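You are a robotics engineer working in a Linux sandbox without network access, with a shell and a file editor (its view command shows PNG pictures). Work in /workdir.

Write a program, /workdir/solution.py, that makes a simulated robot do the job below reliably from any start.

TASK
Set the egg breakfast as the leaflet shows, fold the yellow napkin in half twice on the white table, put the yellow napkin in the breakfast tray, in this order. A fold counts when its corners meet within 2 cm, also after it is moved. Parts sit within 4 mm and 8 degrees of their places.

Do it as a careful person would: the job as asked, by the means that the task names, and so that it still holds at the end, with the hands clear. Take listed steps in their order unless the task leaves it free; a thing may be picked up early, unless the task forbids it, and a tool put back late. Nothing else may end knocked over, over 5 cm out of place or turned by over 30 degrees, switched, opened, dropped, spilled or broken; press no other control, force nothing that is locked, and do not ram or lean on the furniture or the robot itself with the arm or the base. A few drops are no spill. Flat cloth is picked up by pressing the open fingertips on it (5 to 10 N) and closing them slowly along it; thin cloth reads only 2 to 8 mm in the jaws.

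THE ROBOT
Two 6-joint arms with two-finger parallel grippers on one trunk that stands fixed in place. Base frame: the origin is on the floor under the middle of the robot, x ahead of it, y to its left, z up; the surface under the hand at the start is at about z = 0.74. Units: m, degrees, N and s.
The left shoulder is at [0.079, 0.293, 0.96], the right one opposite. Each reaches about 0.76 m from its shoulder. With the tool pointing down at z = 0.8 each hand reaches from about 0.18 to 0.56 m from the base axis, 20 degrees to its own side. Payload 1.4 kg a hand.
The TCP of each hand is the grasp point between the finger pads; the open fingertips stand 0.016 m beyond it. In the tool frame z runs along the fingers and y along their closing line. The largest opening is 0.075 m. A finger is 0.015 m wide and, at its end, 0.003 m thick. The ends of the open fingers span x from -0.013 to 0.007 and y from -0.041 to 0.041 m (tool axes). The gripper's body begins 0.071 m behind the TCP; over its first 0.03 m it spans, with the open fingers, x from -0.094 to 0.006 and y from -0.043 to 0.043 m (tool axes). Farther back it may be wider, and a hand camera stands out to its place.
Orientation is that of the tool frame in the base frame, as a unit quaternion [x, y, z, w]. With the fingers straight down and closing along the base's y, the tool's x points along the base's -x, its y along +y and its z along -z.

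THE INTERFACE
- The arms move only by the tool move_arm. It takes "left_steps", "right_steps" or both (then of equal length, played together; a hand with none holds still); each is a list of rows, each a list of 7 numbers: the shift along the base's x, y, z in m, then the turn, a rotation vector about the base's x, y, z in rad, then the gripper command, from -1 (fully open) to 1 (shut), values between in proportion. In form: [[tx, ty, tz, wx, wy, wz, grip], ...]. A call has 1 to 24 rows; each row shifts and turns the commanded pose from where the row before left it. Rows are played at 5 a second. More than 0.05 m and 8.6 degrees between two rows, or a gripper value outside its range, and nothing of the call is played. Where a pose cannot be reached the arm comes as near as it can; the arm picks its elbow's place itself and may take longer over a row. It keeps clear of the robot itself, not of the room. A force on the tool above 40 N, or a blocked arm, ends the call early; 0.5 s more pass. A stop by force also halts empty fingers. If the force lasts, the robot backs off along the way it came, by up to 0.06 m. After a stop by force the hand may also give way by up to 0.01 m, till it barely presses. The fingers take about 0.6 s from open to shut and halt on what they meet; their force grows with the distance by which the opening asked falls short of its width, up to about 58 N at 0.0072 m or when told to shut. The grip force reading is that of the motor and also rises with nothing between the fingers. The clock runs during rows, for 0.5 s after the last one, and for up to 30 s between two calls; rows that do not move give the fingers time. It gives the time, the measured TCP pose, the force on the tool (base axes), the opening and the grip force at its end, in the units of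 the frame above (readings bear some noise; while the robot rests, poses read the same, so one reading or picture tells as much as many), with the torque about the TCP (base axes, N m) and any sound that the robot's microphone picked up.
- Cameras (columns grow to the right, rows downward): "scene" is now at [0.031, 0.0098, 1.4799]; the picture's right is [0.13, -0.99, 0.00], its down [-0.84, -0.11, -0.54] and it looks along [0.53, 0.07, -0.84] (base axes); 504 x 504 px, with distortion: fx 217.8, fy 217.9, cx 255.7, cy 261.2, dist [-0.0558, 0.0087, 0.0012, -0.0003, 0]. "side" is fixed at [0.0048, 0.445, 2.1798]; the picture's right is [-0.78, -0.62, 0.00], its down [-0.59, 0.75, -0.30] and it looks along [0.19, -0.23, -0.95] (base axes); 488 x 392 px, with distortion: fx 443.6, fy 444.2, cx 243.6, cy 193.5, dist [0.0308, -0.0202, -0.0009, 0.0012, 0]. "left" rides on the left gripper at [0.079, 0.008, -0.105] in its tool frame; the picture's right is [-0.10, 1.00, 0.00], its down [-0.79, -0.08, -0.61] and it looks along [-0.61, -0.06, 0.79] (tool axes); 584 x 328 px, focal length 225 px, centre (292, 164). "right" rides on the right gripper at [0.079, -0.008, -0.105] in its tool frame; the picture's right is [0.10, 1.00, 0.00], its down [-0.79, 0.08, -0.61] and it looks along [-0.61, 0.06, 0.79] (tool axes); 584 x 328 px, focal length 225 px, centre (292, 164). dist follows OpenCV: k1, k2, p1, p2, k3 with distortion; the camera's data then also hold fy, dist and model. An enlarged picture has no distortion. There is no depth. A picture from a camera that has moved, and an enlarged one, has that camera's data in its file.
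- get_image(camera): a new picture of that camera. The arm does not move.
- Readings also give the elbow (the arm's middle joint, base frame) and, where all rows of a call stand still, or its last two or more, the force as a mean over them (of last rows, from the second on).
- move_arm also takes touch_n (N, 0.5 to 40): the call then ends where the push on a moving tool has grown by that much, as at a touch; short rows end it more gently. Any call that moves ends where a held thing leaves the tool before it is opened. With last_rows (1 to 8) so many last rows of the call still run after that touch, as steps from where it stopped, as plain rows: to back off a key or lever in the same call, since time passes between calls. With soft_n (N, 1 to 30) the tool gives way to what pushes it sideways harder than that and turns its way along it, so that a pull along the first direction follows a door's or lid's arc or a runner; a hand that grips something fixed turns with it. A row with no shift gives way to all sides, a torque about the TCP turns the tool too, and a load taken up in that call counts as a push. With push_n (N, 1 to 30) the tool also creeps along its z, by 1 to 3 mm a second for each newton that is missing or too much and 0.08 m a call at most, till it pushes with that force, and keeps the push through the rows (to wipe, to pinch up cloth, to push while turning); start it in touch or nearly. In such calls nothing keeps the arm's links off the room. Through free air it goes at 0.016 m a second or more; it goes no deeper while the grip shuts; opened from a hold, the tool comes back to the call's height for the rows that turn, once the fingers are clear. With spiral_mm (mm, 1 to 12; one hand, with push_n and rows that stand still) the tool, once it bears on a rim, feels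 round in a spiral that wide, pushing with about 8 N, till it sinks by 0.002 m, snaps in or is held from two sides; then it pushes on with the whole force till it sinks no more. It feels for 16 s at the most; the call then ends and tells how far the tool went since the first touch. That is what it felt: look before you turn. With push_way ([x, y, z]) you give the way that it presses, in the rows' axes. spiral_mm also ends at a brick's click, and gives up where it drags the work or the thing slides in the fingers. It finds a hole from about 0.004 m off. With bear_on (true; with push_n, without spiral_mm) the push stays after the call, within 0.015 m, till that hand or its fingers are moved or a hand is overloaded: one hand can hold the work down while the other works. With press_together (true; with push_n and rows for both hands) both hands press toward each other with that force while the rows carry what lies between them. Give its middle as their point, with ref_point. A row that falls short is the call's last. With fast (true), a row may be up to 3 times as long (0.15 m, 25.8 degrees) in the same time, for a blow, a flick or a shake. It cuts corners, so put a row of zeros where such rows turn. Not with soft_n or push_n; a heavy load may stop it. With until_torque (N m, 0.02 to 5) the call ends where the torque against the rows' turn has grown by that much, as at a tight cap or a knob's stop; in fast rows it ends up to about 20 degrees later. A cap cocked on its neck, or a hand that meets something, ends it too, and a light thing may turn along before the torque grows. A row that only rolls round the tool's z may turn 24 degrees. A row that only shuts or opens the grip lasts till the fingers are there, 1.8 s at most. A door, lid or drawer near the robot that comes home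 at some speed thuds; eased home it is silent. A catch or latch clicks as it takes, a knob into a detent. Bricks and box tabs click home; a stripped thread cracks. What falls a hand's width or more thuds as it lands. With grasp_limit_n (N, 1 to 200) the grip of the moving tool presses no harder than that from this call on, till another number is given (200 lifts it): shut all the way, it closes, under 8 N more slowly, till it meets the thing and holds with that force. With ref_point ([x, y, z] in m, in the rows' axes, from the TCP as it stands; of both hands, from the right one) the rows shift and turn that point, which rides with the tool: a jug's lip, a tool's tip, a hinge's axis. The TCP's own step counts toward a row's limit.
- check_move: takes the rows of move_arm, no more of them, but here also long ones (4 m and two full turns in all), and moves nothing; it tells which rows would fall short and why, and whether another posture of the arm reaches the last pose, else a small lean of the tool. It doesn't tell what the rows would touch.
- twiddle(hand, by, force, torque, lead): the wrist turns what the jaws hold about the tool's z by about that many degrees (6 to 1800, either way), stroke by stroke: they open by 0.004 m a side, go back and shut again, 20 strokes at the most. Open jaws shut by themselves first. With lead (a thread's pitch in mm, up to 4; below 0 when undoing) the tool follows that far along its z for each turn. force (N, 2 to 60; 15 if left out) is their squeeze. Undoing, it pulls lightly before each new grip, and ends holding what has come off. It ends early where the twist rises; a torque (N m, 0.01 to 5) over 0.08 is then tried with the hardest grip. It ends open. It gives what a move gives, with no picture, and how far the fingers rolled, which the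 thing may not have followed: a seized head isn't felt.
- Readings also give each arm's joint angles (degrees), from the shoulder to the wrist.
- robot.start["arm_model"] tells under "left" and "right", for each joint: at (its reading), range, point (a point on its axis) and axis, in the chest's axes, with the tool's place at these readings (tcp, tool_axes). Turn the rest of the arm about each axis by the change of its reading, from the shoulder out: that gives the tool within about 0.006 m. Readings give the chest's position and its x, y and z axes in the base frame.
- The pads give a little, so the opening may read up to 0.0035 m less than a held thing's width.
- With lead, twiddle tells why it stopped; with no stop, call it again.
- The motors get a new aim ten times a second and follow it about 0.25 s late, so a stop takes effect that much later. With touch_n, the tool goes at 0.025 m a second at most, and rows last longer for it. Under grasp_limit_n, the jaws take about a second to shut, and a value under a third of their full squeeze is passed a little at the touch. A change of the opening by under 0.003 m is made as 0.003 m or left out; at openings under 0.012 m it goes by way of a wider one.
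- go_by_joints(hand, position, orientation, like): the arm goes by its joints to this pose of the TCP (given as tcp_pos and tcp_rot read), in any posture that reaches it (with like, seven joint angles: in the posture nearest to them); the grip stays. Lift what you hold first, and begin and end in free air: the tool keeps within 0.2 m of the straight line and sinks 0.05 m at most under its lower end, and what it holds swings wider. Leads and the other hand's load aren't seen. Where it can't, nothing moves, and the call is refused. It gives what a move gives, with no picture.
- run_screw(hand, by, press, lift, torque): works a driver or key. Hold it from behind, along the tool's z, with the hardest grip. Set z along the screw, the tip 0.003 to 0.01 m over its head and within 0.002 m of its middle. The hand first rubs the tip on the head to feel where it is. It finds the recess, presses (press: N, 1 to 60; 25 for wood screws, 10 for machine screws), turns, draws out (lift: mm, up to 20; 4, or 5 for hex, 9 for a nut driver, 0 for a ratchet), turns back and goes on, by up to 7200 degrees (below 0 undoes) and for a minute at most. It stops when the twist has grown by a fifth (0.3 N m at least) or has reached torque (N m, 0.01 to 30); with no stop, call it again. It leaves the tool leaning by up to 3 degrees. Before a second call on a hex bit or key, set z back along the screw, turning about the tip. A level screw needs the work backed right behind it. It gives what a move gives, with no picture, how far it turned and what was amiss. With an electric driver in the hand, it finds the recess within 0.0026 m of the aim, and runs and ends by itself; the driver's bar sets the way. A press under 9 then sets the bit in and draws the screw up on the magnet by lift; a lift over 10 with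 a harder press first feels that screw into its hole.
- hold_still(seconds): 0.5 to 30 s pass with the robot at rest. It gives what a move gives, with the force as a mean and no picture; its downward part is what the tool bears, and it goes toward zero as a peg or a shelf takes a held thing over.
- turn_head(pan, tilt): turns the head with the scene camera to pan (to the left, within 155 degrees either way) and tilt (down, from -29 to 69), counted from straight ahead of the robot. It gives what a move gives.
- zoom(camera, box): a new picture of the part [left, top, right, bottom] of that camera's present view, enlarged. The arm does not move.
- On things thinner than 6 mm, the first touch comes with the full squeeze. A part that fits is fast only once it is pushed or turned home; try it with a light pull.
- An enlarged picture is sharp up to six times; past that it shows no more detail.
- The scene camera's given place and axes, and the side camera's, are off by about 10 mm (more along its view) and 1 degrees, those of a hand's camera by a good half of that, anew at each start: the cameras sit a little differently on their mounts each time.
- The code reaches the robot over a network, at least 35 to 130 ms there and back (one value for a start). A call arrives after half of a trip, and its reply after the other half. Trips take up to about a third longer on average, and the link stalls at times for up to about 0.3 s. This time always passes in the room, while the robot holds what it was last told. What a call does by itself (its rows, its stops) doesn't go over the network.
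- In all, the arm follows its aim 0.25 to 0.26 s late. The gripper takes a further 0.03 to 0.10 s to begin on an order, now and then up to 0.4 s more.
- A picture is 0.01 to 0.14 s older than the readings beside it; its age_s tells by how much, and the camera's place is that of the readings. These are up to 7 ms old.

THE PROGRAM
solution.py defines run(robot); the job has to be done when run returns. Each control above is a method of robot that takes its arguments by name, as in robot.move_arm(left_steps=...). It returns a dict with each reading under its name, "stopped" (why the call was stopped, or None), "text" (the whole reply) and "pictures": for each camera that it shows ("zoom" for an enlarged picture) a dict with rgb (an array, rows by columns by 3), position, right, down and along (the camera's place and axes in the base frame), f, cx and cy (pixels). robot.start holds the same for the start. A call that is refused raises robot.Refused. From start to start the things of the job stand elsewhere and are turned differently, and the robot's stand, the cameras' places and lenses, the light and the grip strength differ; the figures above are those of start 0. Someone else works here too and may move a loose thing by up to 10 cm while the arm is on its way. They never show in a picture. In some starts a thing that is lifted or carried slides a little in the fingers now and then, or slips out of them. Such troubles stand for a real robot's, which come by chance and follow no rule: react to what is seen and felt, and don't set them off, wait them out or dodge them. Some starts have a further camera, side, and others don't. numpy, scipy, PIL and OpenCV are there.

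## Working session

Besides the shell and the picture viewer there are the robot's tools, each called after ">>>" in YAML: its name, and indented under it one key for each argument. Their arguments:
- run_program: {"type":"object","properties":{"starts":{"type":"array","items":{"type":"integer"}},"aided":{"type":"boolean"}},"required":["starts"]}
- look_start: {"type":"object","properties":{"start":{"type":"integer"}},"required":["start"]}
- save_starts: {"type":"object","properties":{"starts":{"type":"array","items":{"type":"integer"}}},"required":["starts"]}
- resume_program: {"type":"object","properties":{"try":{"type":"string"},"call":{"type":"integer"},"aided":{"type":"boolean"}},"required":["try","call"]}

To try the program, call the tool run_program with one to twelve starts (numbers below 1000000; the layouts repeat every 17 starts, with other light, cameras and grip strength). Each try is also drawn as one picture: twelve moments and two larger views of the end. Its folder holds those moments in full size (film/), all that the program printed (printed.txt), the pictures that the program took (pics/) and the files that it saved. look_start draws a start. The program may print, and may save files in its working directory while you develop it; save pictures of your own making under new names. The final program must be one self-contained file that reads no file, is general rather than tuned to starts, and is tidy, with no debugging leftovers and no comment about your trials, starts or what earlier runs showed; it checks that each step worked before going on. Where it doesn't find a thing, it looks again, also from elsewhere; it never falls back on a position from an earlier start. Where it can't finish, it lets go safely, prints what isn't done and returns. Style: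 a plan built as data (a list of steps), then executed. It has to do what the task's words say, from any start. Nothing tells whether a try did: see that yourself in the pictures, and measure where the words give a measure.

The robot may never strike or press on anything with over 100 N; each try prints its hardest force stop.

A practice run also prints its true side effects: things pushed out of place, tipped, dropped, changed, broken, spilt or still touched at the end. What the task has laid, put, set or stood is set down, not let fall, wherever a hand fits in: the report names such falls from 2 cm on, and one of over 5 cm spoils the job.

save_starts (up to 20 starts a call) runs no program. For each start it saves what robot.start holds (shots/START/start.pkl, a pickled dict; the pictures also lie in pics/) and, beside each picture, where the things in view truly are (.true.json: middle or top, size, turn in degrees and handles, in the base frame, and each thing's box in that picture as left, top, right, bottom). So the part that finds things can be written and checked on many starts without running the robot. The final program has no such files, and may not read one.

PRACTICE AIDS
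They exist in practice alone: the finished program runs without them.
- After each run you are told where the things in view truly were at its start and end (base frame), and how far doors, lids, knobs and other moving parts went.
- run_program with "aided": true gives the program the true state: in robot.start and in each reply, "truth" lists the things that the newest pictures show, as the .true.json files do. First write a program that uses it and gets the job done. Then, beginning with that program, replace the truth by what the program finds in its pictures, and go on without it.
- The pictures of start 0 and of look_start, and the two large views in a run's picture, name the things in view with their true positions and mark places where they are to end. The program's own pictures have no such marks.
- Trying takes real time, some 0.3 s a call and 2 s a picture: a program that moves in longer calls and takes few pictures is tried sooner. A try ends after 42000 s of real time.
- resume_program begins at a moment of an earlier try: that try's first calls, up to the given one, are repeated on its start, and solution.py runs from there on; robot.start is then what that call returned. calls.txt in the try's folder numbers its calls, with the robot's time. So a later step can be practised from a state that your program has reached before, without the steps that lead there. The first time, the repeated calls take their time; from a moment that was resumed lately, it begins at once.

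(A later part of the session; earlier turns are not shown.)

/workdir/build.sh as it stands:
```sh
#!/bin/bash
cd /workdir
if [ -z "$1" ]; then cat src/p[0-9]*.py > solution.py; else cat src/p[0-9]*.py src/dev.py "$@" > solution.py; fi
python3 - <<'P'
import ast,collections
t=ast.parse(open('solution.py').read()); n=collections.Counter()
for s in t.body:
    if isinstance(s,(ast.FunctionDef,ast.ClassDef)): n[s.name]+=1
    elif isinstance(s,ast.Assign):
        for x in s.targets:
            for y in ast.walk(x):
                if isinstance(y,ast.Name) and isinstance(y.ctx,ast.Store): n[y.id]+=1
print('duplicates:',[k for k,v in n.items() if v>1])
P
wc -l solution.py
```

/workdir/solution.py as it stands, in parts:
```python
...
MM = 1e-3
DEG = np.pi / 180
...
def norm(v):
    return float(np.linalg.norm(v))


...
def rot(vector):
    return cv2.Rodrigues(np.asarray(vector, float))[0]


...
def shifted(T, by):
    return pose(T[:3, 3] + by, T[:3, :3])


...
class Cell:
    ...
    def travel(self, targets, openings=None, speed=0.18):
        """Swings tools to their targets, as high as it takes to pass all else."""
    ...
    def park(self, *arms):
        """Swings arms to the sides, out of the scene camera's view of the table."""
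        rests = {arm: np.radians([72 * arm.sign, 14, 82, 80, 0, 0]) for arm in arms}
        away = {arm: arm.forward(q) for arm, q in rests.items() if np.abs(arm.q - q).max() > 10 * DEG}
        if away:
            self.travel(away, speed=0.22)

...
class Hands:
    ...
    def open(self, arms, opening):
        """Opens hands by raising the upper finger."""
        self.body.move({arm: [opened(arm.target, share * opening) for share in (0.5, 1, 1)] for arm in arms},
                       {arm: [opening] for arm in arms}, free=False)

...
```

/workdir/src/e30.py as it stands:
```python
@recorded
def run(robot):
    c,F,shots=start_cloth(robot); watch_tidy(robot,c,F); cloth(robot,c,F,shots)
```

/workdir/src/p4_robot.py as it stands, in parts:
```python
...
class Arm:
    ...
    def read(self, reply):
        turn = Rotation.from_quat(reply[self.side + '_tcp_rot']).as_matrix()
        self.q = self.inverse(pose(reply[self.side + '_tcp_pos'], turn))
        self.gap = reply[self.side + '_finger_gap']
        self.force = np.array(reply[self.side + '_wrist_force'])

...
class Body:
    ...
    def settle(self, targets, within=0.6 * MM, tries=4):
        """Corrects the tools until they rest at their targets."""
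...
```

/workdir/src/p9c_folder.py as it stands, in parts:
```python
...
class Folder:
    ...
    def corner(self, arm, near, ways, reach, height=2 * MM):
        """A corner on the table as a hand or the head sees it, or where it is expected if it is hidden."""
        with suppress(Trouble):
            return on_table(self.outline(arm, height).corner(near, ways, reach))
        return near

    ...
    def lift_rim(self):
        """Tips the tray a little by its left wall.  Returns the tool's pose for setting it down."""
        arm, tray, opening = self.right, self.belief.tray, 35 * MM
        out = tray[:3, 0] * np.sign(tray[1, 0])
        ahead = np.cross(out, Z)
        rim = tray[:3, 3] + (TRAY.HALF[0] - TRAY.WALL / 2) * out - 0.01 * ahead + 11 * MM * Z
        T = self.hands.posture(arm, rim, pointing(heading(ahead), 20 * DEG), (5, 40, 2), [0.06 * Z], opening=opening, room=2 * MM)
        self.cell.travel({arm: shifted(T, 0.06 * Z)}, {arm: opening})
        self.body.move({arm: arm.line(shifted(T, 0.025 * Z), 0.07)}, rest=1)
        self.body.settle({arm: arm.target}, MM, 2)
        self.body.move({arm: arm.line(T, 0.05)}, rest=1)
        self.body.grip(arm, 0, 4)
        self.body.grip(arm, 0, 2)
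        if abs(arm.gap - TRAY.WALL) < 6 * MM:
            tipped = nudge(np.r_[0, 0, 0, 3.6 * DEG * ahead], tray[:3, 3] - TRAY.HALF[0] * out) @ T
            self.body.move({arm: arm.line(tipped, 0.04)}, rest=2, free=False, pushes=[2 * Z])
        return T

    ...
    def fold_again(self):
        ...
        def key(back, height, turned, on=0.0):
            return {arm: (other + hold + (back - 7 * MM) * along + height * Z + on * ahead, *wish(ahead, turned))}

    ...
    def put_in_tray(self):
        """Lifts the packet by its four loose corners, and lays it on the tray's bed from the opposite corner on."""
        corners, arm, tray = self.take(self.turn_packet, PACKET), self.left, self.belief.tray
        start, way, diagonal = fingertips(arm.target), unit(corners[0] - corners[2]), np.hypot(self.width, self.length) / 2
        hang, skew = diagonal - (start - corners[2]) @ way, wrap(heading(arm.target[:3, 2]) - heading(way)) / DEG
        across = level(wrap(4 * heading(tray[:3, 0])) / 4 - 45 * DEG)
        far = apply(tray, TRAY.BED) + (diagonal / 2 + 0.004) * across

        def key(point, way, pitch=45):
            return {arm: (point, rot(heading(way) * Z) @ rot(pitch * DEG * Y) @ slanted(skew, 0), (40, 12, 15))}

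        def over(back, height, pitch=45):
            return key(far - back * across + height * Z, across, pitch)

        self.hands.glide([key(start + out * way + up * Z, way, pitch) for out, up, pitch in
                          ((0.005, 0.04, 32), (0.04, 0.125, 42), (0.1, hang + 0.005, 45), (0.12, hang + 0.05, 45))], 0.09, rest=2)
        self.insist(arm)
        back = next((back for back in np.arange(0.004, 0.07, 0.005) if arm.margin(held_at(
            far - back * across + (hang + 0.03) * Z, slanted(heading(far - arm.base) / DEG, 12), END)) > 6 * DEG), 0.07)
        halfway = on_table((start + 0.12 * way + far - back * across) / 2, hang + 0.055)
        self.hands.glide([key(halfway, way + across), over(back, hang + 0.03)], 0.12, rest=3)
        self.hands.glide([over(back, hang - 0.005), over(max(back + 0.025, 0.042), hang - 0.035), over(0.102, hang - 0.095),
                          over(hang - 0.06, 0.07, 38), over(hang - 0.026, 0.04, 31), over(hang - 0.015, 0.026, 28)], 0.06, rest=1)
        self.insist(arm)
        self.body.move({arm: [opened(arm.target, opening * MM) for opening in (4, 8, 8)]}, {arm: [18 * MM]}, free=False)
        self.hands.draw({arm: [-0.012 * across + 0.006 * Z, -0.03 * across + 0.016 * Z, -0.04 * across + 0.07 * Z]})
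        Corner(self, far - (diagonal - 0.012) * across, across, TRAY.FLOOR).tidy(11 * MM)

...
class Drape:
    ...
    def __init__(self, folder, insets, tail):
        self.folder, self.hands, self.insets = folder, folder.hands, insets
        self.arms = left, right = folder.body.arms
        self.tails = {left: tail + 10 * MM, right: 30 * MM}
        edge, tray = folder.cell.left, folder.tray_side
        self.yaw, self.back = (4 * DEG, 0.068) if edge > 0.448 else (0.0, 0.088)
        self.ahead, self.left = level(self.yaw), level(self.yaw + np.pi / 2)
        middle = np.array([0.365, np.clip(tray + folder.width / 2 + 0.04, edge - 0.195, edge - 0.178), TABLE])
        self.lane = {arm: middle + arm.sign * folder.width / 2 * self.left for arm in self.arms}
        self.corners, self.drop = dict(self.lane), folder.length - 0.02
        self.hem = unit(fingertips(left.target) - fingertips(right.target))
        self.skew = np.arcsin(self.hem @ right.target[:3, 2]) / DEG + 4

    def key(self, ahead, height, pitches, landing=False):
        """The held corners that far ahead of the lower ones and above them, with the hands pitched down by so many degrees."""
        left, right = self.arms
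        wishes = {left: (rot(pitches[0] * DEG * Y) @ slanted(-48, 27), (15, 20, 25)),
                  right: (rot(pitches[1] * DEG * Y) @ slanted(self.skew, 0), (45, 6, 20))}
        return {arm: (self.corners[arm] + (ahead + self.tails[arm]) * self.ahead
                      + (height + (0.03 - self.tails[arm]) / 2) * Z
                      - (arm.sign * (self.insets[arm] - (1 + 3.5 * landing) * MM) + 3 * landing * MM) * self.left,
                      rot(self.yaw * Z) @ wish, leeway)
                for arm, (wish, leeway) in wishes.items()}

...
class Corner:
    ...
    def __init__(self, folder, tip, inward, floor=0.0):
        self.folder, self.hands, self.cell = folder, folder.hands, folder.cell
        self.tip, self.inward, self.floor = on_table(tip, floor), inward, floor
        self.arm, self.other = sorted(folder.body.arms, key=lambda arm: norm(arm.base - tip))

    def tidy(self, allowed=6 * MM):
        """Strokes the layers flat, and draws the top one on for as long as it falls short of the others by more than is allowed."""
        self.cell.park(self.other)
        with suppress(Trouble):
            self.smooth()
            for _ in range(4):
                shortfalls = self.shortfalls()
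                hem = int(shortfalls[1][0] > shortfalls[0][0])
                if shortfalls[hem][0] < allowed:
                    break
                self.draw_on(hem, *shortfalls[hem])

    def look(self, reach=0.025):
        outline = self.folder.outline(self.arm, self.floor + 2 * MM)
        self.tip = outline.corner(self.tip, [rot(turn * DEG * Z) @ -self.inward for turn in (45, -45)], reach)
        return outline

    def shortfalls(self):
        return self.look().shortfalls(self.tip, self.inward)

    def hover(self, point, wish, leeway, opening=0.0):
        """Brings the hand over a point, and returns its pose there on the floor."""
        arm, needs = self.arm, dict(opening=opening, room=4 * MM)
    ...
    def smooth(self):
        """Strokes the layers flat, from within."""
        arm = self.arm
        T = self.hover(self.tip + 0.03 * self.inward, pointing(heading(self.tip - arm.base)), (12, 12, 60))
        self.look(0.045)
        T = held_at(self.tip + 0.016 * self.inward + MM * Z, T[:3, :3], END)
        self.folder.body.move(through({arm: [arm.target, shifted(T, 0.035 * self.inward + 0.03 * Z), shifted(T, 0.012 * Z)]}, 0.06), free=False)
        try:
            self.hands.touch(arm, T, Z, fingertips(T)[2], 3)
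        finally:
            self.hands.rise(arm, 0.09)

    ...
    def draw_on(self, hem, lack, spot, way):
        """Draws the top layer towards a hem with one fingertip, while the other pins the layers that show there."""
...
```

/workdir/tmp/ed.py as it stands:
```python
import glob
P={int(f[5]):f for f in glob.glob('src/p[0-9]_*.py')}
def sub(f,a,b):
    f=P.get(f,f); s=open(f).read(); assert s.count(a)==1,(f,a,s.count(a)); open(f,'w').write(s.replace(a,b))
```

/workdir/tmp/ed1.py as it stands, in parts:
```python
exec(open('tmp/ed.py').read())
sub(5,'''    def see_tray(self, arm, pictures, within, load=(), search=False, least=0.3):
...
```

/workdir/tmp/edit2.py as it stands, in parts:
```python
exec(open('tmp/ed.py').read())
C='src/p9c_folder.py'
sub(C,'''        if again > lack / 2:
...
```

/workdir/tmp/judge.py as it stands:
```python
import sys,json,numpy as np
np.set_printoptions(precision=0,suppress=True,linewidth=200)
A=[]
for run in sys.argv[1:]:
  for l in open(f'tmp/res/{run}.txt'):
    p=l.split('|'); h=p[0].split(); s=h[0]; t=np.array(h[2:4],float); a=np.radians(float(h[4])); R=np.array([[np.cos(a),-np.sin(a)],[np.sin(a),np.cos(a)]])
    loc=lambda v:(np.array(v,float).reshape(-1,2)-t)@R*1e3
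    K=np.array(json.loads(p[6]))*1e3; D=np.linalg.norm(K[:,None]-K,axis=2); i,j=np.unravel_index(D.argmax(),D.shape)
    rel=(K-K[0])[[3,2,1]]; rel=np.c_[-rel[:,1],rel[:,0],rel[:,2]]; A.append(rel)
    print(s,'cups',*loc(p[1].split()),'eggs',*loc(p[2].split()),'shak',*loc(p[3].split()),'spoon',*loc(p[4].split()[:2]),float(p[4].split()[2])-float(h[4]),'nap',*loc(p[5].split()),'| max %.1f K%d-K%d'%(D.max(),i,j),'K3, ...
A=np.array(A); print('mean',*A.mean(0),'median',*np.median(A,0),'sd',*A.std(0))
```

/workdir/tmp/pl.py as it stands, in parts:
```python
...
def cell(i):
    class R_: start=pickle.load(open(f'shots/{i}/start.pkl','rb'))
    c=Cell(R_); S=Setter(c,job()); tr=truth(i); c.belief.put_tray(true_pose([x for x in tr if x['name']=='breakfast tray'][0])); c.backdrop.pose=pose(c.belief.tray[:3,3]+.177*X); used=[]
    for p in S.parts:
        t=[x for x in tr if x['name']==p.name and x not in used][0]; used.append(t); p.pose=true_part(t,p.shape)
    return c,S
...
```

```bash
cd /workdir; cat > tmp/e1.py <<'E'
exec(open('tmp/ed.py').read())
f='src/p9c_folder.py'
sub(f,"{left: tail + 10 * MM, right: 30 * MM}","{left: tail + 8 * MM, right: 25 * MM}")
sub(f,"+ 3 * landing * MM) * self.left","+ 4 * landing * MM) * self.left")
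sub(f,"(back - 7 * MM) * along","(back - 9 * MM) * along")
sub(f,"TRAY.FLOOR).tidy(11 * MM)","TRAY.FLOOR).tidy(10 * MM)")
sub(f,'''        self.arm, self.other = sorted(folder.body.arms, key=lambda arm: norm(arm.base - tip))

    def tidy(self, allowed=6 * MM):
        """Strokes the layers flat, and draws the top one on for as long as it falls short of the others by more than is allowed."""
        self.cell.park(self.other)
        with suppress(Trouble):
            self.smooth()
            for _ in range(4):
                shortfalls = self.shortfalls()
                hem = int(shortfalls[1][0] > shortfalls[0][0])
                if shortfalls[hem][0] < allowed:
                    break
                self.draw_on(hem, *shortfalls[hem])

    def look(self, reach=0.025):
        outline = self.folder.outline(self.arm, self.floor + 2 * MM)
        self.tip = outline.corner(self.tip, [rot(turn * DEG * Z) @ -self.inward for turn in (45, -45)], reach)
''','''        self.arm, self.other = sorted(folder.body.arms, key=lambda arm: norm(arm.base - tip))

    def tidy(self, allowed=8 * MM):
        """Flattens and evens the layers with the nearer hand or, where that cannot reach or see them, with the other."""
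        for _ in range(2):
            self.cell.park(self.other)
            with suppress(Trouble):
                self.smooth()
                return self.even(allowed)
            self.arm, self.other = self.other, self.arm

    def even(self, allowed):
        """Draws the top layer on for as long as it falls short of the others by more than is allowed."""
        for _ in range(4):
            shortfalls = self.shortfalls()
            hem = int(shortfalls[1][0] > shortfalls[0][0])
            if shortfalls[hem][0] < allowed:
                return
            self.draw_on(hem, *shortfalls[hem])

    def look(self):
        outline = self.folder.outline(self.arm, self.floor + 2 * MM)
        self.tip = outline.corner(self.tip, [rot(turn * DEG * Z) @ -self.inward for turn in (45, -45)], 0.045)
''')
sub(f,"        self.look(0.045)\n","        self.look()\n")
sub(f,'''        self.cell.travel({arm: shifted(T, 0.06 * Z)}, {arm: opening})
        return T

    def smooth''','''        above = {arm: shifted(T, 0.06 * Z)}
        self.cell.travel(above, {arm: opening})
        self.folder.body.settle(above, 12 * MM, 1)
        return T

    def smooth''')
E
python3 tmp/e1.py; sed -n '/def sweep/,/def aim_at/p;/def aim_at/,/^class/p' src/p4_robot.py; (python3 tmp/fakec.py src/e30.py 14 | grep -E "==|J[0-9]|TROUBLE|ENDED|Error|bed" | cut -c1-200); ./build.sh; python3 -c "import ast;ast.parse(open('/workdir/solution.py').read())"
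```

```text
    def sweep(self, T, speed=0.18, rise=0.0, start=None):
        """Poses that ease to T by an even turn of all joints, with the shoulder raised on the way."""
        start = self.target if start is None else start
        a, b = self.inverse(start), self.inverse(T)
        length = max(norm(T[:3, 3] - start[:3, 3]), np.abs((b - a) * [0.45, 0.4, 0.35, 0.25, 0.25, 0.25]).max())
        return [self.forward(a + s * (b - a) - rise * (1 - (2 * s - 1) ** 4) * np.eye(6)[1])
                for s in eased(length + 0.6 * rise, speed)]

    def aim_at(self, T, push):
    def aim_at(self, T, push):
        """The pose to command: each joint is aimed past its goal by as much as it trails."""
        step = self.joints(T) - self.goal
        self.way = np.where(np.abs(step) > 0.04 * DEG, np.sign(step), self.way)
        self.goal = np.where(np.abs(step) > 0.04 * DEG, self.joints(T), self.goal)
        return self.forward(self.goal + self.lag[:, 0] + self.way * self.lag[:, 1] + self.give(self.goal, push))

    def give(self, q, push):
        """How far the joints give way when the fingertips exert a push."""
        if not push.any():
            return np.zeros(6)
        tips = np.array([apply(self.forward(q + step), TIP) for step in 1e-5 * np.eye(7, 6)])
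        return (tips[:6] - tips[6]) / 1e-5 @ push / self.STIFFNESS

    def learn(self, before):
        """Updates the joints' lags after a free move from the angles `before`."""
        trailing = self.inverse(self.aim) - self.q
        travel = norm(self.q - before)
        for j, way in enumerate(self.way):
            self.doubt[j] += np.diag([0.3, 0.15]) ** 2 * self.FRICTION[j] ** 2 * (0.05 + min(travel, 1))
            h = np.array([1, way])
            noise = 0.06 * DEG if way else self.FRICTION[j]
            gain = self.doubt[j] @ h / (h @ self.doubt[j] @ h + noise ** 2)
            self.lag[j] += gain * (trailing[j] - h @ self.lag[j])
            self.doubt[j] -= np.outer(gain, h @ self.doubt[j])
        self.lag[:, 1] = np.clip(self.lag[:, 1], 0.3 * self.FRICTION, 2.5 * self.FRICTION)

    def lose_track(self):
        """Guesses the command after the robot has changed it by itself."""
        self.goal = self.q
        self.aim = self.forward(self.q + self.way * self.lag[:, 1])
        self.lag[:, 0] = 0
        self.doubt[:, 0, 0] += (2 * self.FRICTION) ** 2


def eased(length, speed):
    """The shares of a way that are done after each row, with a soft start and end."""
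    n = max(1, int(np.ceil(5 * length / speed + min(2.0, length / (3 * MM)) - 1)))
    rates = np.minimum(np.minimum(np.arange(n) + 1, n - np.arange(n)), 2.5)
    return np.cumsum(rates) / rates.sum()


def beyond(rows, done):
    """The rows after so many, but at least the last one."""
    return rows[min(done, len(rows) - 1):]


def grip_command(opening):
    return float(np.clip(1 - 2 * opening / OPEN, -1, 1))


class Body:
== 14 28 s
[239 t=376 r=28] bed [[349, -8, -6], [511, -73, -6], [576, 89, -6], [414, 154, -6]]
duplicates: []
2865 solution.py
```

>>> run_program:
  starts: [368,369,370,371,372,373,374,375,376,377,378,379]

```text
start 368: the program ran to its end; ended at 680 s after 376 calls; force stops 0; side effects: none; picture: runs/044_start368/film.png
truly, at the start (base frame, m): breakfast tray middle [0.406, -0.057, 0.751], turned -89.0 degrees; egg cup middle [0.394, -0.274, 0.765], turned 153.0 degrees; brown boiled egg middle [0.356, -0.457, 0.768], turned 4.0 degrees; egg cup middle [0.39, -0.349, 0.765], turned -87.0 degrees; white boiled egg middle [0.427, -0.465, 0.768], turned 31.0 degrees; salt shaker middle [0.536, -0.274, 0.772], turned -87.0 degrees; pepper shaker middle [0.54, -0.342, 0.772], turned -87.0 degrees; wooden egg spoon middle [0.308, -0.32, 0.756], turned -87.0 degrees; yellow napkin middle [0.393, 0.259, 0.742], its own corners [[0.582, 0.094, 0.74], [0.562, 0.447, 0.74], [0.203, 0.422, 0.74], [0.223, 0.074, 0.74]], 100% lying open; white table top [0.546, -0.24, 0.74], turned 90.0 degrees; breakfast tray top [0.349, -0.058, 0.746], turned -89.0 degrees; egg cup tray middle [0.413, -0.314, 0.748], turned -87.0 degrees
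truly, at the end (base frame, m): breakfast tray middle [0.402, -0.058, 0.751], turned -89.0 degrees; egg cup middle [0.536, 0.027, 0.767], turned -176.0 degrees; brown boiled egg middle [0.536, 0.027, 0.8], turned 71.0 degrees; egg cup middle [0.538, -0.14, 0.767], turned -53.0 degrees; white boiled egg middle [0.538, -0.14, 0.8], turned 82.0 degrees; salt shaker middle [0.535, -0.03, 0.774], turned -52.0 degrees; pepper shaker middle [0.536, -0.084, 0.774], turned -37.0 degrees; wooden egg spoon middle [0.482, -0.057, 0.759], turned -89.0 degrees; yellow napkin middle [0.339, -0.059, 0.755], its own corners [[0.261, 0.014, 0.746], [0.263, 0.013, 0.752], [0.257, 0.007, 0.749], [0.261, 0.013, 0.748]], 22% lying open; white table top [0.546, -0.24, 0.74], turned 90.0 degrees; breakfast tray top [0.345, -0.059, 0.746], turned -89.0 degrees

start 369: the program ran to its end; ended at 619 s after 340 calls; force stops 0; side effects: none; picture: runs/044_start369/film.png
truly, at the start (base frame, m): breakfast tray middle [0.461, -0.113, 0.751], turned -94.0 degrees; egg cup middle [0.422, -0.314, 0.765], turned 1.0 degrees; brown boiled egg middle [0.509, -0.395, 0.776], turned -91.0 degrees; egg cup middle [0.437, -0.496, 0.761], turned 83.0 degrees; white boiled egg middle [0.441, -0.387, 0.772], turned 91.0 degrees; salt shaker middle [0.585, -0.328, 0.772], turned -91.0 degrees; pepper shaker middle [0.584, -0.396, 0.772], turned -91.0 degrees; wooden egg spoon middle [0.355, -0.359, 0.756], turned -91.0 degrees; yellow napkin middle [0.441, 0.207, 0.742], its own corners [[0.632, 0.044, 0.74], [0.607, 0.397, 0.74], [0.249, 0.368, 0.74], [0.273, 0.019, 0.74]], 100% lying open; white table top [0.596, -0.29, 0.74], turned 90.0 degrees; breakfast tray top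 [0.404, -0.11, 0.746], turned -94.0 degrees; egg cup tray middle [0.46, -0.36, 0.748], turned -91.0 degrees
truly, at the end (base frame, m): breakfast tray middle [0.455, -0.116, 0.751], turned -94.0 degrees; egg cup middle [0.583, -0.21, 0.767], turned 11.0 degrees; brown boiled egg middle [0.594, -0.043, 0.801], turned -57.0 degrees; egg cup middle [0.594, -0.042, 0.767], turned 128.0 degrees; white boiled egg middle [0.582, -0.21, 0.801], turned 116.0 degrees; salt shaker middle [0.59, -0.099, 0.774], turned -50.0 degrees; pepper shaker middle [0.586, -0.154, 0.774], turned -37.0 degrees; wooden egg spoon middle [0.533, -0.121, 0.759], turned -94.0 degrees; yellow napkin middle [0.399, -0.117, 0.754], its own corners [[0.329, -0.029, 0.746], [0.334, -0.034, 0.749], [0.328, -0.031, 0.749], [0.33, -0.029, 0.748]], 23% lying open; white table top [0.596, -0.29, 0.74], turned 90.0 degrees; breakfast tray top [0.397, -0.112, 0.746], turned -94.0 degrees

start 370: the program ran to its end; ended at 677 s after 358 calls; force stops 0; side effects: none; picture: runs/044_start370/film.png
truly, at the start (base frame, m): breakfast tray middle [0.41, -0.108, 0.751], turned 92.0 degrees; egg cup middle [0.356, -0.319, 0.765], turned -115.0 degrees; brown boiled egg middle [0.384, -0.514, 0.768], turned 157.0 degrees; egg cup middle [0.456, -0.465, 0.761], turned 6.0 degrees; white boiled egg middle [0.454, -0.322, 0.776], turned -92.0 degrees; salt shaker middle [0.529, -0.324, 0.772], turned -92.0 degrees; pepper shaker middle [0.527, -0.392, 0.772], turned -92.0 degrees; wooden egg spoon middle [0.298, -0.351, 0.756], turned -92.0 degrees; yellow napkin middle [0.421, 0.199, 0.742], its own corners [[0.6, 0.023, 0.74], [0.601, 0.376, 0.74], [0.24, 0.373, 0.74],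 [0.24, 0.024, 0.74]], 100% lying open; white table top [0.546, -0.29, 0.74], turned 90.0 degrees; breakfast tray top [0.467, -0.106, 0.746], turned 92.0 degrees; egg cup tray middle [0.403, -0.354, 0.748], turned -92.0 degrees
truly, at the end (base frame, m): breakfast tray middle [0.408, -0.11, 0.751], turned 92.0 degrees; egg cup middle [0.278, -0.199, 0.767], turned -40.0 degrees; brown boiled egg middle [0.278, -0.199, 0.801], turned -136.0 degrees; egg cup middle [0.271, -0.032, 0.767], turned 85.0 degrees; white boiled egg middle [0.271, -0.032, 0.8], turned -28.0 degrees; salt shaker middle [0.275, -0.143, 0.774], turned -27.0 degrees; pepper shaker middle [0.273, -0.09, 0.774], turned -21.0 degrees; wooden egg spoon middle [0.329, -0.115, 0.759], turned 92.0 degrees; yellow napkin middle [0.467, -0.104, 0.759], its own corners [[0.39, -0.03, 0.746], [0.399, -0.036, 0.757], [0.39, -0.04, 0.747], [0.39, -0.034, 0.746]], 20% lying open; white table top [0.546, -0.29, 0.74], turned 90.0 degrees; breakfast tray top [0.466, -0.107, 0.746], turned 92.0 degrees; egg cup tray middle [0.402, -0.355, 0.748], turned -92.0 degrees

start 371: the program ran to its end; ended at 730 s after 399 calls; force stops 0; side effects: none; picture: runs/044_start371/film.png
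truly, at the start (base frame, m): breakfast tray middle [0.477, -0.071, 0.751], turned 92.0 degrees; egg cup middle [0.405, -0.352, 0.765], turned 90.0 degrees; brown boiled egg middle [0.398, -0.307, 0.765], turned 53.0 degrees; egg cup middle [0.5, -0.441, 0.761], turned 12.0 degrees; white boiled egg middle [0.428, -0.456, 0.768], turned -26.0 degrees; salt shaker middle [0.583, -0.276, 0.772], turned -90.0 degrees; pepper shaker middle [0.583, -0.344, 0.772], turned -90.0 degrees; wooden egg spoon middle [0.353, -0.311, 0.756], turned -90.0 degrees; yellow napkin middle [0.471, 0.249, 0.742], its own corners [[0.65, 0.073, 0.74], [0.651, 0.426, 0.74], [0.29, 0.423, 0.74], [0.29, 0.074, 0.74]], 100% lying open; white table top [0.596, -0.24, 0.74], turned 90.0 degrees; breakfast tray top [0.535, -0.069, 0.746], turned 92.0 degrees; egg cup tray middle [0.458, -0.31, 0.748], turned -90.0 degrees
truly, at the end (base frame, m): breakfast tray middle [0.475, -0.065, 0.751], turned 92.0 degrees; egg cup middle [0.339, 0.014, 0.767], turned 177.0 degrees; brown boiled egg middle [0.345, -0.154, 0.8], turned 26.0 degrees; egg cup middle [0.345, -0.154, 0.767], turned 48.0 degrees; white boiled egg middle [0.339, 0.014, 0.8], turned 42.0 degrees; salt shaker middle [0.342, -0.098, 0.774], turned -48.0 degrees; pepper shaker middle [0.34, -0.044, 0.774], turned -42.0 degrees; wooden egg spoon middle [0.398, -0.067, 0.759], turned 92.0 degrees; yellow napkin middle [0.55, -0.09, 0.758], its own corners [[0.459, -0.031, 0.746], [0.467, -0.045, 0.748], [0.461, -0.031, 0.747], [0.461, -0.026, 0.746]], 21% lying open; white table top [0.596, -0.24, 0.74], turned 90.0 degrees; breakfast tray top [0.533, -0.063, 0.746], turned 92.0 degrees

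start 372: the program ran to its end; ended at 641 s after 339 calls; force stops 0; side effects: none; picture: runs/044_start372/film.png
truly, at the start (base frame, m): breakfast tray middle [0.404, -0.137, 0.751], turned -93.0 degrees; egg cup middle [0.366, -0.323, 0.765], turned -89.0 degrees; brown boiled egg middle [0.453, -0.458, 0.768], turned -81.0 degrees; egg cup middle [0.364, -0.451, 0.761], turned -74.0 degrees; white boiled egg middle [0.441, -0.322, 0.776], turned -89.0 degrees; salt shaker middle [0.516, -0.32, 0.772], turned -89.0 degrees; pepper shaker middle [0.517, -0.388, 0.772], turned -89.0 degrees; wooden egg spoon middle [0.286, -0.358, 0.756], turned -89.0 degrees; yellow napkin middle [0.408, 0.222, 0.742], its own corners [[0.581, 0.04, 0.74], [0.593, 0.393, 0.74], [0.234, 0.402, 0.74], [0.221, 0.053, 0.74]], 100% lying open; white table top [0.546, -0.29, 0.74], turned 90.0 degrees; breakfast tray top [0.347, -0.134, 0.746], turned -93.0 degrees; egg cup tray middle [0.391, -0.356, 0.748], turned -89.0 degrees
truly, at the end (base frame, m): breakfast tray middle [0.401, -0.138, 0.751], turned -93.0 degrees; egg cup middle [0.538, -0.061, 0.767], turned -59.0 degrees; brown boiled egg middle [0.539, -0.061, 0.801], turned -46.0 degrees; egg cup middle [0.531, -0.228, 0.767], turned -38.0 degrees; white boiled egg middle [0.531, -0.228, 0.801], turned -72.0 degrees; salt shaker middle [0.536, -0.118, 0.774], turned -52.0 degrees; pepper shaker middle [0.533, -0.172, 0.774], turned -30.0 degrees; wooden egg spoon middle [0.48, -0.143, 0.759], turned -92.0 degrees; yellow napkin middle [0.343, -0.132, 0.752], its own corners [[0.268, -0.055, 0.748], [0.27, -0.065, 0.748], [0.271, -0.065, 0.748], [0.266, -0.063, 0.747]], 24% lying open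; white table top [0.546, -0.29, 0.74], turned 90.0 degrees; breakfast tray top [0.344, -0.135, 0.746], turned -93.0 degrees; egg cup tray middle [0.391, -0.357, 0.748], turned -89.0 degrees

start 373: the program ran to its end; ended at 668 s after 348 calls; force stops 0; side effects: none; picture: runs/044_start373/film.png
truly, at the start (base frame, m): breakfast tray middle [0.495, -0.242, 0.751], turned -92.0 degrees; egg cup middle [0.439, -0.506, 0.765], turned 89.0 degrees; brown boiled egg middle [0.508, -0.494, 0.776], turned -90.0 degrees; egg cup middle [0.479, -0.614, 0.761], turned 131.0 degrees; white boiled egg middle [0.508, -0.426, 0.776], turned -90.0 degrees; salt shaker middle [0.583, -0.426, 0.772], turned -90.0 degrees; pepper shaker middle [0.583, -0.494, 0.772], turned -90.0 degrees; wooden egg spoon middle [0.353, -0.46, 0.756], turned -90.0 degrees; yellow napkin middle [0.473, 0.113, 0.742], its own corners [[0.623, -0.089, 0.74], [0.678, 0.26, 0.74], [0.321, 0.312, 0.74], [0.267, -0.033, 0.74]], 100% lying open; white table top [0.596, -0.39, 0.74], turned 90.0 degrees; breakfast tray top [0.437, -0.24, 0.746], turned -92.0 degrees; egg cup tray middle [0.458, -0.46, 0.748], turned -90.0 degrees
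truly, at the end (base frame, m): breakfast tray middle [0.492, -0.242, 0.751], turned -92.0 degrees; egg cup middle [0.628, -0.164, 0.767], turned 129.0 degrees; brown boiled egg middle [0.629, -0.164, 0.8], turned -54.0 degrees; egg cup middle [0.622, -0.331, 0.767], turned 165.0 degrees; white boiled egg middle [0.622, -0.331, 0.801], turned -75.0 degrees; salt shaker middle [0.626, -0.22, 0.774], turned -28.0 degrees; pepper shaker middle [0.624, -0.275, 0.774], turned -25.0 degrees; wooden egg spoon middle [0.569, -0.243, 0.759], turned -92.0 degrees; yellow napkin middle [0.441, -0.246, 0.756], its own corners [[0.374, -0.165, 0.746], [0.369, -0.169, 0.748], [0.367, -0.163, 0.748], [0.376, -0.163, 0.746]], 22% lying open; white table top [0.596, -0.39, 0.74], turned 90.0 degrees; breakfast tray top [0.434, -0.24, 0.746], turned -92.0 degrees; egg cup tray middle [0.458, -0.459, 0.748], turned -90.0 degrees

start 374: the program ran to its end; ended at 715 s after 365 calls; force stops 0; side effects: none; picture: runs/044_start374/film.png
truly, at the start (base frame, m): breakfast tray middle [0.46, -0.02, 0.751], turned -96.0 degrees; egg cup middle [0.412, -0.222, 0.765], turned -91.0 degrees; brown boiled egg middle [0.511, -0.377, 0.768], turned -163.0 degrees; egg cup middle [0.43, -0.411, 0.761], turned 118.0 degrees; white boiled egg middle [0.487, -0.224, 0.776], turned -91.0 degrees; salt shaker middle [0.562, -0.225, 0.772], turned -91.0 degrees; pepper shaker middle [0.561, -0.293, 0.772], turned -91.0 degrees; wooden egg spoon middle [0.331, -0.256, 0.756], turned -91.0 degrees; yellow napkin middle [0.44, 0.291, 0.742], its own corners [[0.619, 0.115, 0.74], [0.62, 0.469, 0.74], [0.26, 0.465, 0.74], [0.259, 0.116, 0.74]], 100% lying open;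 white table top [0.596, -0.19, 0.74], turned 90.0 degrees; breakfast tray top [0.403, -0.014, 0.746], turned -96.0 degrees; egg cup tray middle [0.436, -0.257, 0.748], turned -91.0 degrees
truly, at the end (base frame, m): breakfast tray middle [0.444, -0.028, 0.751], turned -98.0 degrees; egg cup middle [0.565, -0.129, 0.767], turned -79.0 degrees; brown boiled egg middle [0.589, 0.036, 0.8], turned -121.0 degrees; egg cup middle [0.588, 0.036, 0.767], turned 172.0 degrees; white boiled egg middle [0.565, -0.129, 0.8], turned -79.0 degrees; salt shaker middle [0.58, -0.02, 0.774], turned -67.0 degrees; pepper shaker middle [0.573, -0.073, 0.774], turned -52.0 degrees; wooden egg spoon middle [0.523, -0.038, 0.759], turned -98.0 degrees; yellow napkin middle [0.384, -0.018, 0.754], its own corners [[0.319, 0.068, 0.746], [0.326, 0.064, 0.751], [0.319, 0.061, 0.747], [0.318, 0.064, 0.746]], 23% lying open; white table top [0.596, -0.19, 0.74], turned 90.0 degrees; breakfast tray top [0.387, -0.021, 0.746], turned -98.0 degrees

start 375: the program ran to its end; ended at 761 s after 394 calls; force stops 0; side effects: none; picture: runs/044_start375/film.png
truly, at the start (base frame, m): breakfast tray middle [0.444, -0.028, 0.751], turned -95.0 degrees; egg cup middle [0.431, -0.229, 0.765], turned -87.0 degrees; brown boiled egg middle [0.509, -0.293, 0.776], turned -87.0 degrees; egg cup middle [0.434, -0.297, 0.765], turned -87.0 degrees; white boiled egg middle [0.424, -0.413, 0.768], turned 34.0 degrees; salt shaker middle [0.58, -0.22, 0.772], turned -87.0 degrees; pepper shaker middle [0.584, -0.288, 0.772], turned -87.0 degrees; wooden egg spoon middle [0.353, -0.268, 0.756], turned -87.0 degrees; yellow napkin middle [0.444, 0.319, 0.742], its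 own corners [[0.623, 0.143, 0.74], [0.624, 0.496, 0.74], [0.264, 0.493, 0.74], [0.263, 0.144, 0.74]], 100% lying open; white table top [0.596, -0.19, 0.74], turned 90.0 degrees; breakfast tray top [0.387, -0.024, 0.746], turned -95.0 degrees; egg cup tray middle [0.457, -0.261, 0.748], turned -87.0 degrees
truly, at the end (base frame, m): breakfast tray middle [0.437, -0.031, 0.751], turned -96.0 degrees; egg cup middle [0.562, -0.128, 0.767], turned -79.0 degrees; brown boiled egg middle [0.579, 0.039, 0.8], turned -54.0 degrees; egg cup middle [0.579, 0.039, 0.767], turned -57.0 degrees; white boiled egg middle [0.562, -0.128, 0.8], turned 78.0 degrees; salt shaker middle [0.573, -0.018, 0.774], turned -59.0 degrees; pepper shaker middle [0.567, -0.071, 0.774], turned -37.0 degrees; wooden egg spoon middle [0.516, -0.038, 0.759], turned -96.0 degrees; yellow napkin middle [0.371, -0.014, 0.758], its own corners [[0.316, 0.063, 0.746], [0.322, 0.055, 0.752], [0.322, 0.055, 0.747], [0.321, 0.057, 0.747]], 22% lying open; white table top [0.596, -0.19, 0.74], turned 90.0 degrees; breakfast tray top [0.38, -0.025, 0.746], turned -96.0 degrees

start 376: the program ran to its end; ended at 712 s after 394 calls; force stops 0; side effects: none; picture: runs/044_start376/film.png
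truly, at the start (base frame, m): breakfast tray middle [0.522, -0.155, 0.751], turned -84.0 degrees; egg cup middle [0.528, -0.554, 0.761], turned 168.0 degrees; brown boiled egg middle [0.538, -0.445, 0.776], turned -94.0 degrees; egg cup middle [0.465, -0.41, 0.765], turned 130.0 degrees; white boiled egg middle [0.542, -0.377, 0.776], turned -94.0 degrees; salt shaker middle [0.617, -0.382, 0.772], turned -94.0 degrees; pepper shaker middle [0.613, -0.45, 0.772], turned -94.0 degrees; wooden egg spoon middle [0.385, -0.401, 0.756], turned -94.0 degrees; yellow napkin middle [0.515, 0.129, 0.742], its own corners [[0.693, -0.049, 0.74], [0.696, 0.305, 0.74], [0.336, 0.304, 0.74], [0.333, -0.045, 0.74]], 100% lying open; white table top [0.646, -0.34, 0.74], turned 90.0 degrees; breakfast tray top [0.465, -0.162, 0.746], turned -84.0 degrees; egg cup tray middle [0.49, -0.407, 0.748], turned -94.0 degrees
truly, at the end (base frame, m): breakfast tray middle [0.513, -0.162, 0.751], turned -84.0 degrees; egg cup middle [0.656, -0.23, 0.767], turned -151.0 degrees; brown boiled egg middle [0.636, -0.065, 0.8], turned -53.0 degrees; egg cup middle [0.636, -0.065, 0.767], turned 172.0 degrees; white boiled egg middle [0.656, -0.23, 0.801], turned -68.0 degrees; salt shaker middle [0.642, -0.121, 0.774], turned -49.0 degrees; pepper shaker middle [0.648, -0.174, 0.774], turned -77.0 degrees; wooden egg spoon middle [0.59, -0.153, 0.759], turned -83.0 degrees; yellow napkin middle [0.462, -0.175, 0.752], its own corners [[0.373, -0.1, 0.746], [0.384, -0.107, 0.753], [0.376, -0.108, 0.749], [0.37, -0.106, 0.749]], 25% lying open; white table top [0.646, -0.34, 0.74], turned 90.0 degrees; breakfast tray top [0.456, -0.169, 0.746], turned -84.0 degrees

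start 377: the program ran to its end; ended at 690 s after 376 calls; force stops 0; side effects: none; picture: runs/044_start377/film.png
truly, at the start (base frame, m): breakfast tray middle [0.502, -0.083, 0.751], turned -82.0 degrees; egg cup middle [0.483, -0.276, 0.765], turned -90.0 degrees; brown boiled egg middle [0.47, -0.344, 0.772], turned -161.0 degrees; egg cup middle [0.489, -0.45, 0.761], turned -88.0 degrees; white boiled egg middle [0.558, -0.276, 0.776], turned -90.0 degrees; salt shaker middle [0.633, -0.276, 0.772], turned -90.0 degrees; pepper shaker middle [0.633, -0.344, 0.772], turned -90.0 degrees; wooden egg spoon middle [0.403, -0.311, 0.756], turned -90.0 degrees; yellow napkin middle [0.484, 0.279, 0.742], its own corners [[0.669, 0.109, 0.74], [0.657, 0.463, 0.74], [0.298, 0.447, 0.74], [0.309, 0.098, 0.74]], 100% lying open; white table top [0.646, -0.24, 0.74], turned 90.0 degrees; breakfast tray top [0.445, -0.091, 0.746], turned -82.0 degrees; egg cup tray middle [0.508, -0.31, 0.748], turned -90.0 degrees
truly, at the end (base frame, m): breakfast tray middle [0.497, -0.085, 0.751], turned -82.0 degrees; egg cup middle [0.619, 0.016, 0.767], turned -71.0 degrees; brown boiled egg middle [0.619, 0.016, 0.8], turned -136.0 degrees; egg cup middle [0.641, -0.151, 0.767], turned -62.0 degrees; white boiled egg middle [0.641, -0.151, 0.8], turned -84.0 degrees; salt shaker middle [0.626, -0.041, 0.774], turned -40.0 degrees; pepper shaker middle [0.634, -0.094, 0.774], turned -97.0 degrees; wooden egg spoon middle [0.575, -0.076, 0.759], turned -82.0 degrees; yellow napkin middle [0.441, -0.097, 0.753], its own corners [[0.351, -0.031, 0.746], [0.361, -0.037, 0.748], [0.351, -0.036, 0.747], [0.351, -0.031, 0.747]], 23% lying open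; white table top [0.646, -0.24, 0.74], turned 90.0 degrees; breakfast tray top [0.441, -0.093, 0.746], turned -82.0 degrees

start 378: the program ran to its end; ended at 662 s after 364 calls; force stops 0; side effects: none; picture: runs/044_start378/film.png
truly, at the start (base frame, m): breakfast tray middle [0.393, -0.063, 0.751], turned -92.0 degrees; egg cup middle [0.384, -0.296, 0.765], turned 29.0 degrees; brown boiled egg middle [0.45, -0.438, 0.768], turned 110.0 degrees; egg cup middle [0.37, -0.423, 0.761], turned -35.0 degrees; white boiled egg middle [0.461, -0.27, 0.776], turned -89.0 degrees; salt shaker middle [0.536, -0.268, 0.772], turned -89.0 degrees; pepper shaker middle [0.537, -0.336, 0.772], turned -89.0 degrees; wooden egg spoon middle [0.306, -0.308, 0.756], turned -89.0 degrees; yellow napkin middle [0.409, 0.259, 0.742], its own corners [[0.607, 0.104, 0.74], [0.567, 0.456, 0.74], [0.21, 0.412, 0.74], [0.249, 0.064, 0.74]], 100% lying open; white table top [0.546, -0.24, 0.74], turned 90.0 degrees; breakfast tray top [0.336, -0.061, 0.746], turned -92.0 degrees; egg cup tray middle [0.411, -0.305, 0.748], turned -89.0 degrees
truly, at the end (base frame, m): breakfast tray middle [0.385, -0.072, 0.751], turned -92.0 degrees; egg cup middle [0.523, 0.007, 0.767], turned 68.0 degrees; brown boiled egg middle [0.523, 0.007, 0.8], turned 158.0 degrees; egg cup middle [0.516, -0.161, 0.767], turned -6.0 degrees; white boiled egg middle [0.516, -0.161, 0.801], turned -81.0 degrees; salt shaker middle [0.519, -0.05, 0.774], turned -48.0 degrees; pepper shaker middle [0.517, -0.105, 0.774], turned -38.0 degrees; wooden egg spoon middle [0.463, -0.077, 0.759], turned -92.0 degrees; yellow napkin middle [0.316, -0.055, 0.754], its own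 corners [[0.254, 0.023, 0.746], [0.257, 0.017, 0.756], [0.254, 0.017, 0.75], [0.255, 0.026, 0.747]], 23% lying open; white table top [0.546, -0.24, 0.74], turned 90.0 degrees; breakfast tray top [0.328, -0.069, 0.746], turned -92.0 degrees

start 379: the program ran to its end; ended at 1251 s after 664 calls; force stops 0; side effects: et parts on the floor; et egg brown on the floor; et cup right on the floor; et egg white on the floor; et pepper on the floor; et salt broken; picture: runs/044_start379/film.png
truly, at the start (base frame, m): breakfast tray middle [0.479, -0.115, 0.751], turned -90.0 degrees; egg cup middle [0.425, -0.315, 0.765], turned -91.0 degrees; brown boiled egg middle [0.51, -0.504, 0.768], turned 26.0 degrees; egg cup middle [0.423, -0.383, 0.765], turned -91.0 degrees; white boiled egg middle [0.5, -0.317, 0.776], turned -91.0 degrees; salt shaker middle [0.575, -0.319, 0.772], turned -91.0 degrees; pepper shaker middle [0.573, -0.387, 0.772], turned -91.0 degrees; wooden egg spoon middle [0.344, -0.348, 0.756], turned -91.0 degrees; yellow napkin middle [0.443, 0.202, 0.742], its own corners [[0.612, 0.016, 0.74], [0.632, 0.369, 0.74], [0.273, 0.386, 0.74], [0.252, 0.038, 0.74]], 100% lying open; white table top [0.596, -0.29, 0.74], turned 90.0 degrees; breakfast tray top [0.421, -0.115, 0.746], turned -90.0 degrees; egg cup tray middle [0.449, -0.35, 0.748], turned -91.0 degrees
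truly, at the end (base frame, m): breakfast tray middle [0.293, -0.176, 0.752], turned 96.0 degrees; egg cup middle [0.159, -0.251, 0.768], turned 144.0 degrees; brown boiled egg middle [-0.162, -0.578, 0.021], turned -179.0 degrees; egg cup middle [-0.254, -0.139, 0.021], turned 53.0 degrees; white boiled egg middle [-0.2, -0.384, 0.021], turned 177.0 degrees; salt shaker middle [-8.631, 1.365, -59.985], turned 128.0 degrees; pepper shaker middle [-1.29, 0.516, 0.016], turned 51.0 degrees; wooden egg spoon middle [0.229, -0.155, 0.751], turned 97.0 degrees; yellow napkin middle [0.23, -0.163, 0.763], its own corners [[0.187, -0.096, 0.78], [0.172, -0.12, 0.784], [0.171, -0.114, 0.785], [0.184, -0.105, 0.78]], 20% lying open; white table top [0.596, -0.29, 0.74], turned 90.0 degrees; breakfast tray top [0.351, -0.169, 0.749], turned 96.0 degrees
Failed to set the wooden egg spoon: the wooden egg spoon is not in its place.
Failed to complete the breakfast: out of place: wooden egg spoon.
Failed to put the napkin in the tray: the fold has not come out square.
Not done: put the napkin in the tray; have the napkin within the tray; have the breakfast still set.
```

```bash
cd /workdir; cat > tmp/res/044.txt <<'E'
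368 tray .402 -.058 -89 | .536 .027 .538 -.140 | .536 .027 .538 -.140 | .535 -.030 .536 -.084 | .482 -.057 -89 | .339 -.059 | [[0.261, 0.014, 0.746], [0.263, 0.013, 0.752], [0.257, 0.007, 0.749], [0.261, 0.013, 0.748]]
369 tray .455 -.116 -94 | .583 -.210 .594 -.042 | .594 -.043 .582 -.210 | .590 -.099 .586 -.154 | .533 -.121 -94 | .399 -.117 | [[0.329, -0.029, 0.746], [0.334, -0.034, 0.749], [0.328, -0.031, 0.749], [0.33, -0.029, 0.748]]
370 tray .408 -.110 92 | .278 -.199 .271 -.032 | .278 -.199 .271 -.032 | .275 -.143 .273 -.090 | .329 -.115 92 | .467 -.104 | [[0.39, -0.03, 0.746], [0.399, -0.036, 0.757], [0.39, -0.04, 0.747], [0.39, -0.034, 0.746]]
371 tray .475 -.065 92 | .339 .014 .345 -.154 | .345 -.154 .339 .014 | .342 -.098 .340 -.044 | .398 -.067 92 | .550 -.090 | [[0.459, -0.031, 0.746], [0.467, -0.045, 0.748], [0.461, -0.031, 0.747], [0.461, -0.026, 0.746]]
372 tray .401 -.138 -93 | .538 -.061 .531 -.228 | .539 -.061 .531 -.228 | .536 -.118 .533 -.172 | .480 -.143 -92 | .343 -.132 | [[0.268, -0.055, 0.748], [0.27, -0.065, 0.748], [0.271, -0.065, 0.748], [0.266, -0.063, 0.747]]
373 tray .492 -.242 -92 | .628 -.164 .622 -.331 | .629 -.164 .622 -.331 | .626 -.220 .624 -.275 | .569 -.243 -92 | .441 -.246 | [[0.374, -0.165, 0.746], [0.369, -0.169, 0.748], [0.367, -0.163, 0.748], [0.376, -0.163, 0.746]]
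374 tray .444 -.028 -98 | .565 -.129 .588 .036 | .589 .036 .565 -.129 | .580 -.020 .573 -.073 | .523 -.038 -98 | .384 -.018 | [[0.319, 0.068, 0.746], [0.326, 0.064, 0.751], [0.319, 0.061, 0.747], [0.318, 0.064, 0.746]]
375 tray .437 -.031 -96 | .562 -.128 .579 .039 | .579 .039 .562 -.128 | .573 -.018 .567 -.071 | .516 -.038 -96 | .371 -.014 | [[0.316, 0.063, 0.746], [0.322, 0.055, 0.752], [0.322, 0.055, 0.747], [0.321, 0.057, 0.747]]
376 tray .513 -.162 -84 | .656 -.230 .636 -.065 | .636 -.065 .656 -.230 | .642 -.121 .648 -.174 | .590 -.153 -83 | .462 -.175 | [[0.373, -0.1, 0.746], [0.384, -0.107, 0.753], [0.376, -0.108, 0.749], [0.37, -0.106, 0.749]]
377 tray .497 -.085 -82 | .619 .016 .641 -.151 | .619 .016 .641 -.151 | .626 -.041 .634 -.094 | .575 -.076 -82 | .441 -.097 | [[0.351, -0.031, 0.746], [0.361, -0.037, 0.748], [0.351, -0.036, 0.747], [0.351, -0.031, 0.747]]
378 tray .385 -.072 -92 | .523 .007 .516 -.161 | .523 .007 .516 -.161 | .519 -.050 .517 -.105 | .463 -.077 -92 | .316 -.055 | [[0.254, 0.023, 0.746], [0.257, 0.017, 0.756], [0.254, 0.017, 0.75], [0.255, 0.026, 0.747]]
E
python3 tmp/judge.py 044; cp solution.py tmp/final_044.py; ls runs/044_start379/film; cat runs/044_start379/printed.txt
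```

```text
368 cups [-83. 135.] [ 84. 135.] eggs [-83. 135.] [ 84. 135.] shak [-26. 133.] [ 28. 134.] spoon [ 0. 80.] 0.0 nap [ -0. -63.] | max 9.0 K1-K2 K3,K2,K1: [1. 0. 2.] [ 7. -4.  3.] [1. 2. 6.]
369 cups [ 85. 134.] [-84. 133.] eggs [-83. 134.] [ 85. 133.] shak [-26. 133.] [ 29. 133.] spoon [-0. 78.] 0.0 nap [  5. -56.] | max 7.7 K0-K1 K3,K2,K1: [-0.  1.  2.] [ 2. -1.  3.] [5. 5. 3.]
370 cups [-84. 133.] [ 83. 134.] eggs [-84. 133.] [ 83. 134.] shak [-28. 134.] [ 25. 134.] spoon [-2. 79.] 0.0 nap [  4. -59.] | max 15.4 K0-K1 K3,K2,K1: [4. 0. 0.] [10.  0.  1.] [ 6.  9. 11.]
371 cups [ 84. 133.] [-84. 133.] eggs [-84. 133.] [ 84. 133.] shak [-28. 134.] [ 26. 134.] spoon [ 1. 77.] 0.0 nap [-28. -74.] | max 20.0 K1-K3 K3,K2,K1: [-5.  2.  0.] [-0.  2.  1.] [14.  8.  2.]
372 cups [-84. 133.] [ 83. 135.] eggs [-84. 134.] [ 83. 135.] shak [-27. 134.] [ 27. 134.] spoon [ 1. 79.] 1.0 nap [ -3. -58.] | max 10.4 K0-K2 K3,K2,K1: [ 8. -2. -1.] [10.  3.  0.] [10.  2.  0.]
373 cups [-83. 133.] [ 84. 133.] eggs [-83. 134.] [ 84. 133.] shak [-27. 133.] [ 28. 133.] spoon [-2. 77.] 0.0 nap [  6. -51.] | max 9.4 K1-K3 K3,K2,K1: [-2.  2.  0.] [-2. -7.  2.] [ 4. -5.  2.]
374 cups [ 83. 134.] [-83. 134.] eggs [-84. 135.] [ 83. 134.] shak [-27. 134.] [ 27. 134.] spoon [-1. 80.] 0.0 nap [ -2. -61.] | max 9.5 K0-K1 K3,K2,K1: [ 4. -1.  0.] [7. 0. 1.] [4. 7. 5.]
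375 cups [ 83. 134.] [-84. 134.] eggs [-84. 134.] [ 83. 134.] shak [-27. 134.] [ 26. 133.] spoon [-1. 79.] 0.0 nap [-10. -67.] | max 11.7 K0-K1 K3,K2,K1: [6. 5. 1.] [8. 6. 1.] [8. 6. 6.]
376 cups [ 83. 135.] [-84. 132.] eggs [-84. 132.] [ 83. 135.] shak [-27. 133.] [ 26. 133.] spoon [-1. 78.] 1.0 nap [  8. -52.] | max 14.8 K0-K1 K3,K2,K1: [ 6. -3.  3.] [8. 3. 3.] [ 7. 11.  7.]
377 cups [-83. 135.] [ 85. 133.] eggs [-83. 135.] [ 85. 133.] shak [-26. 134.] [ 28. 134.] spoon [ 2. 78.] 0.0 nap [  4. -57.] | max 11.8 K0-K1 K3,K2,K1: [-0.  0.  1.] [5. 0. 1.] [ 6. 10.  2.]
378 cups [-84. 135.] [ 84. 134.] eggs [-84. 135.] [ 84. 134.] shak [-27. 133.] [ 28. 133.] spoon [ 2. 78.] 0.0 nap [-15. -70.] | max 12.9 K1-K3 K3,K2,K1: [-3.  1.  1.] [6. 0. 4.] [ 6.  3. 10.]
mean [2. 0. 1.] [6. 0. 2.] [6. 5. 5.] median [1. 0. 1.] [7. 0. 1.] [6. 6. 5.] sd [4. 2. 1.] [4. 3. 1.] [3. 4. 3.]
00_0s.png
01_64s.png
02_118s.png
03_185s.png
04_290s.png
05_458s.png
06_710s.png
07_806s.png
08_885s.png
09_896s.png
10_1110s.png
11_1251s.png
Failed to set the wooden egg spoon: the wooden egg spoon is not in its place.
Failed to complete the breakfast: out of place: wooden egg spoon.
Failed to put the napkin in the tray: the fold has not come out square.
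Not done: put the napkin in the tray; have the napkin within the tray; have the breakfast still set.
```

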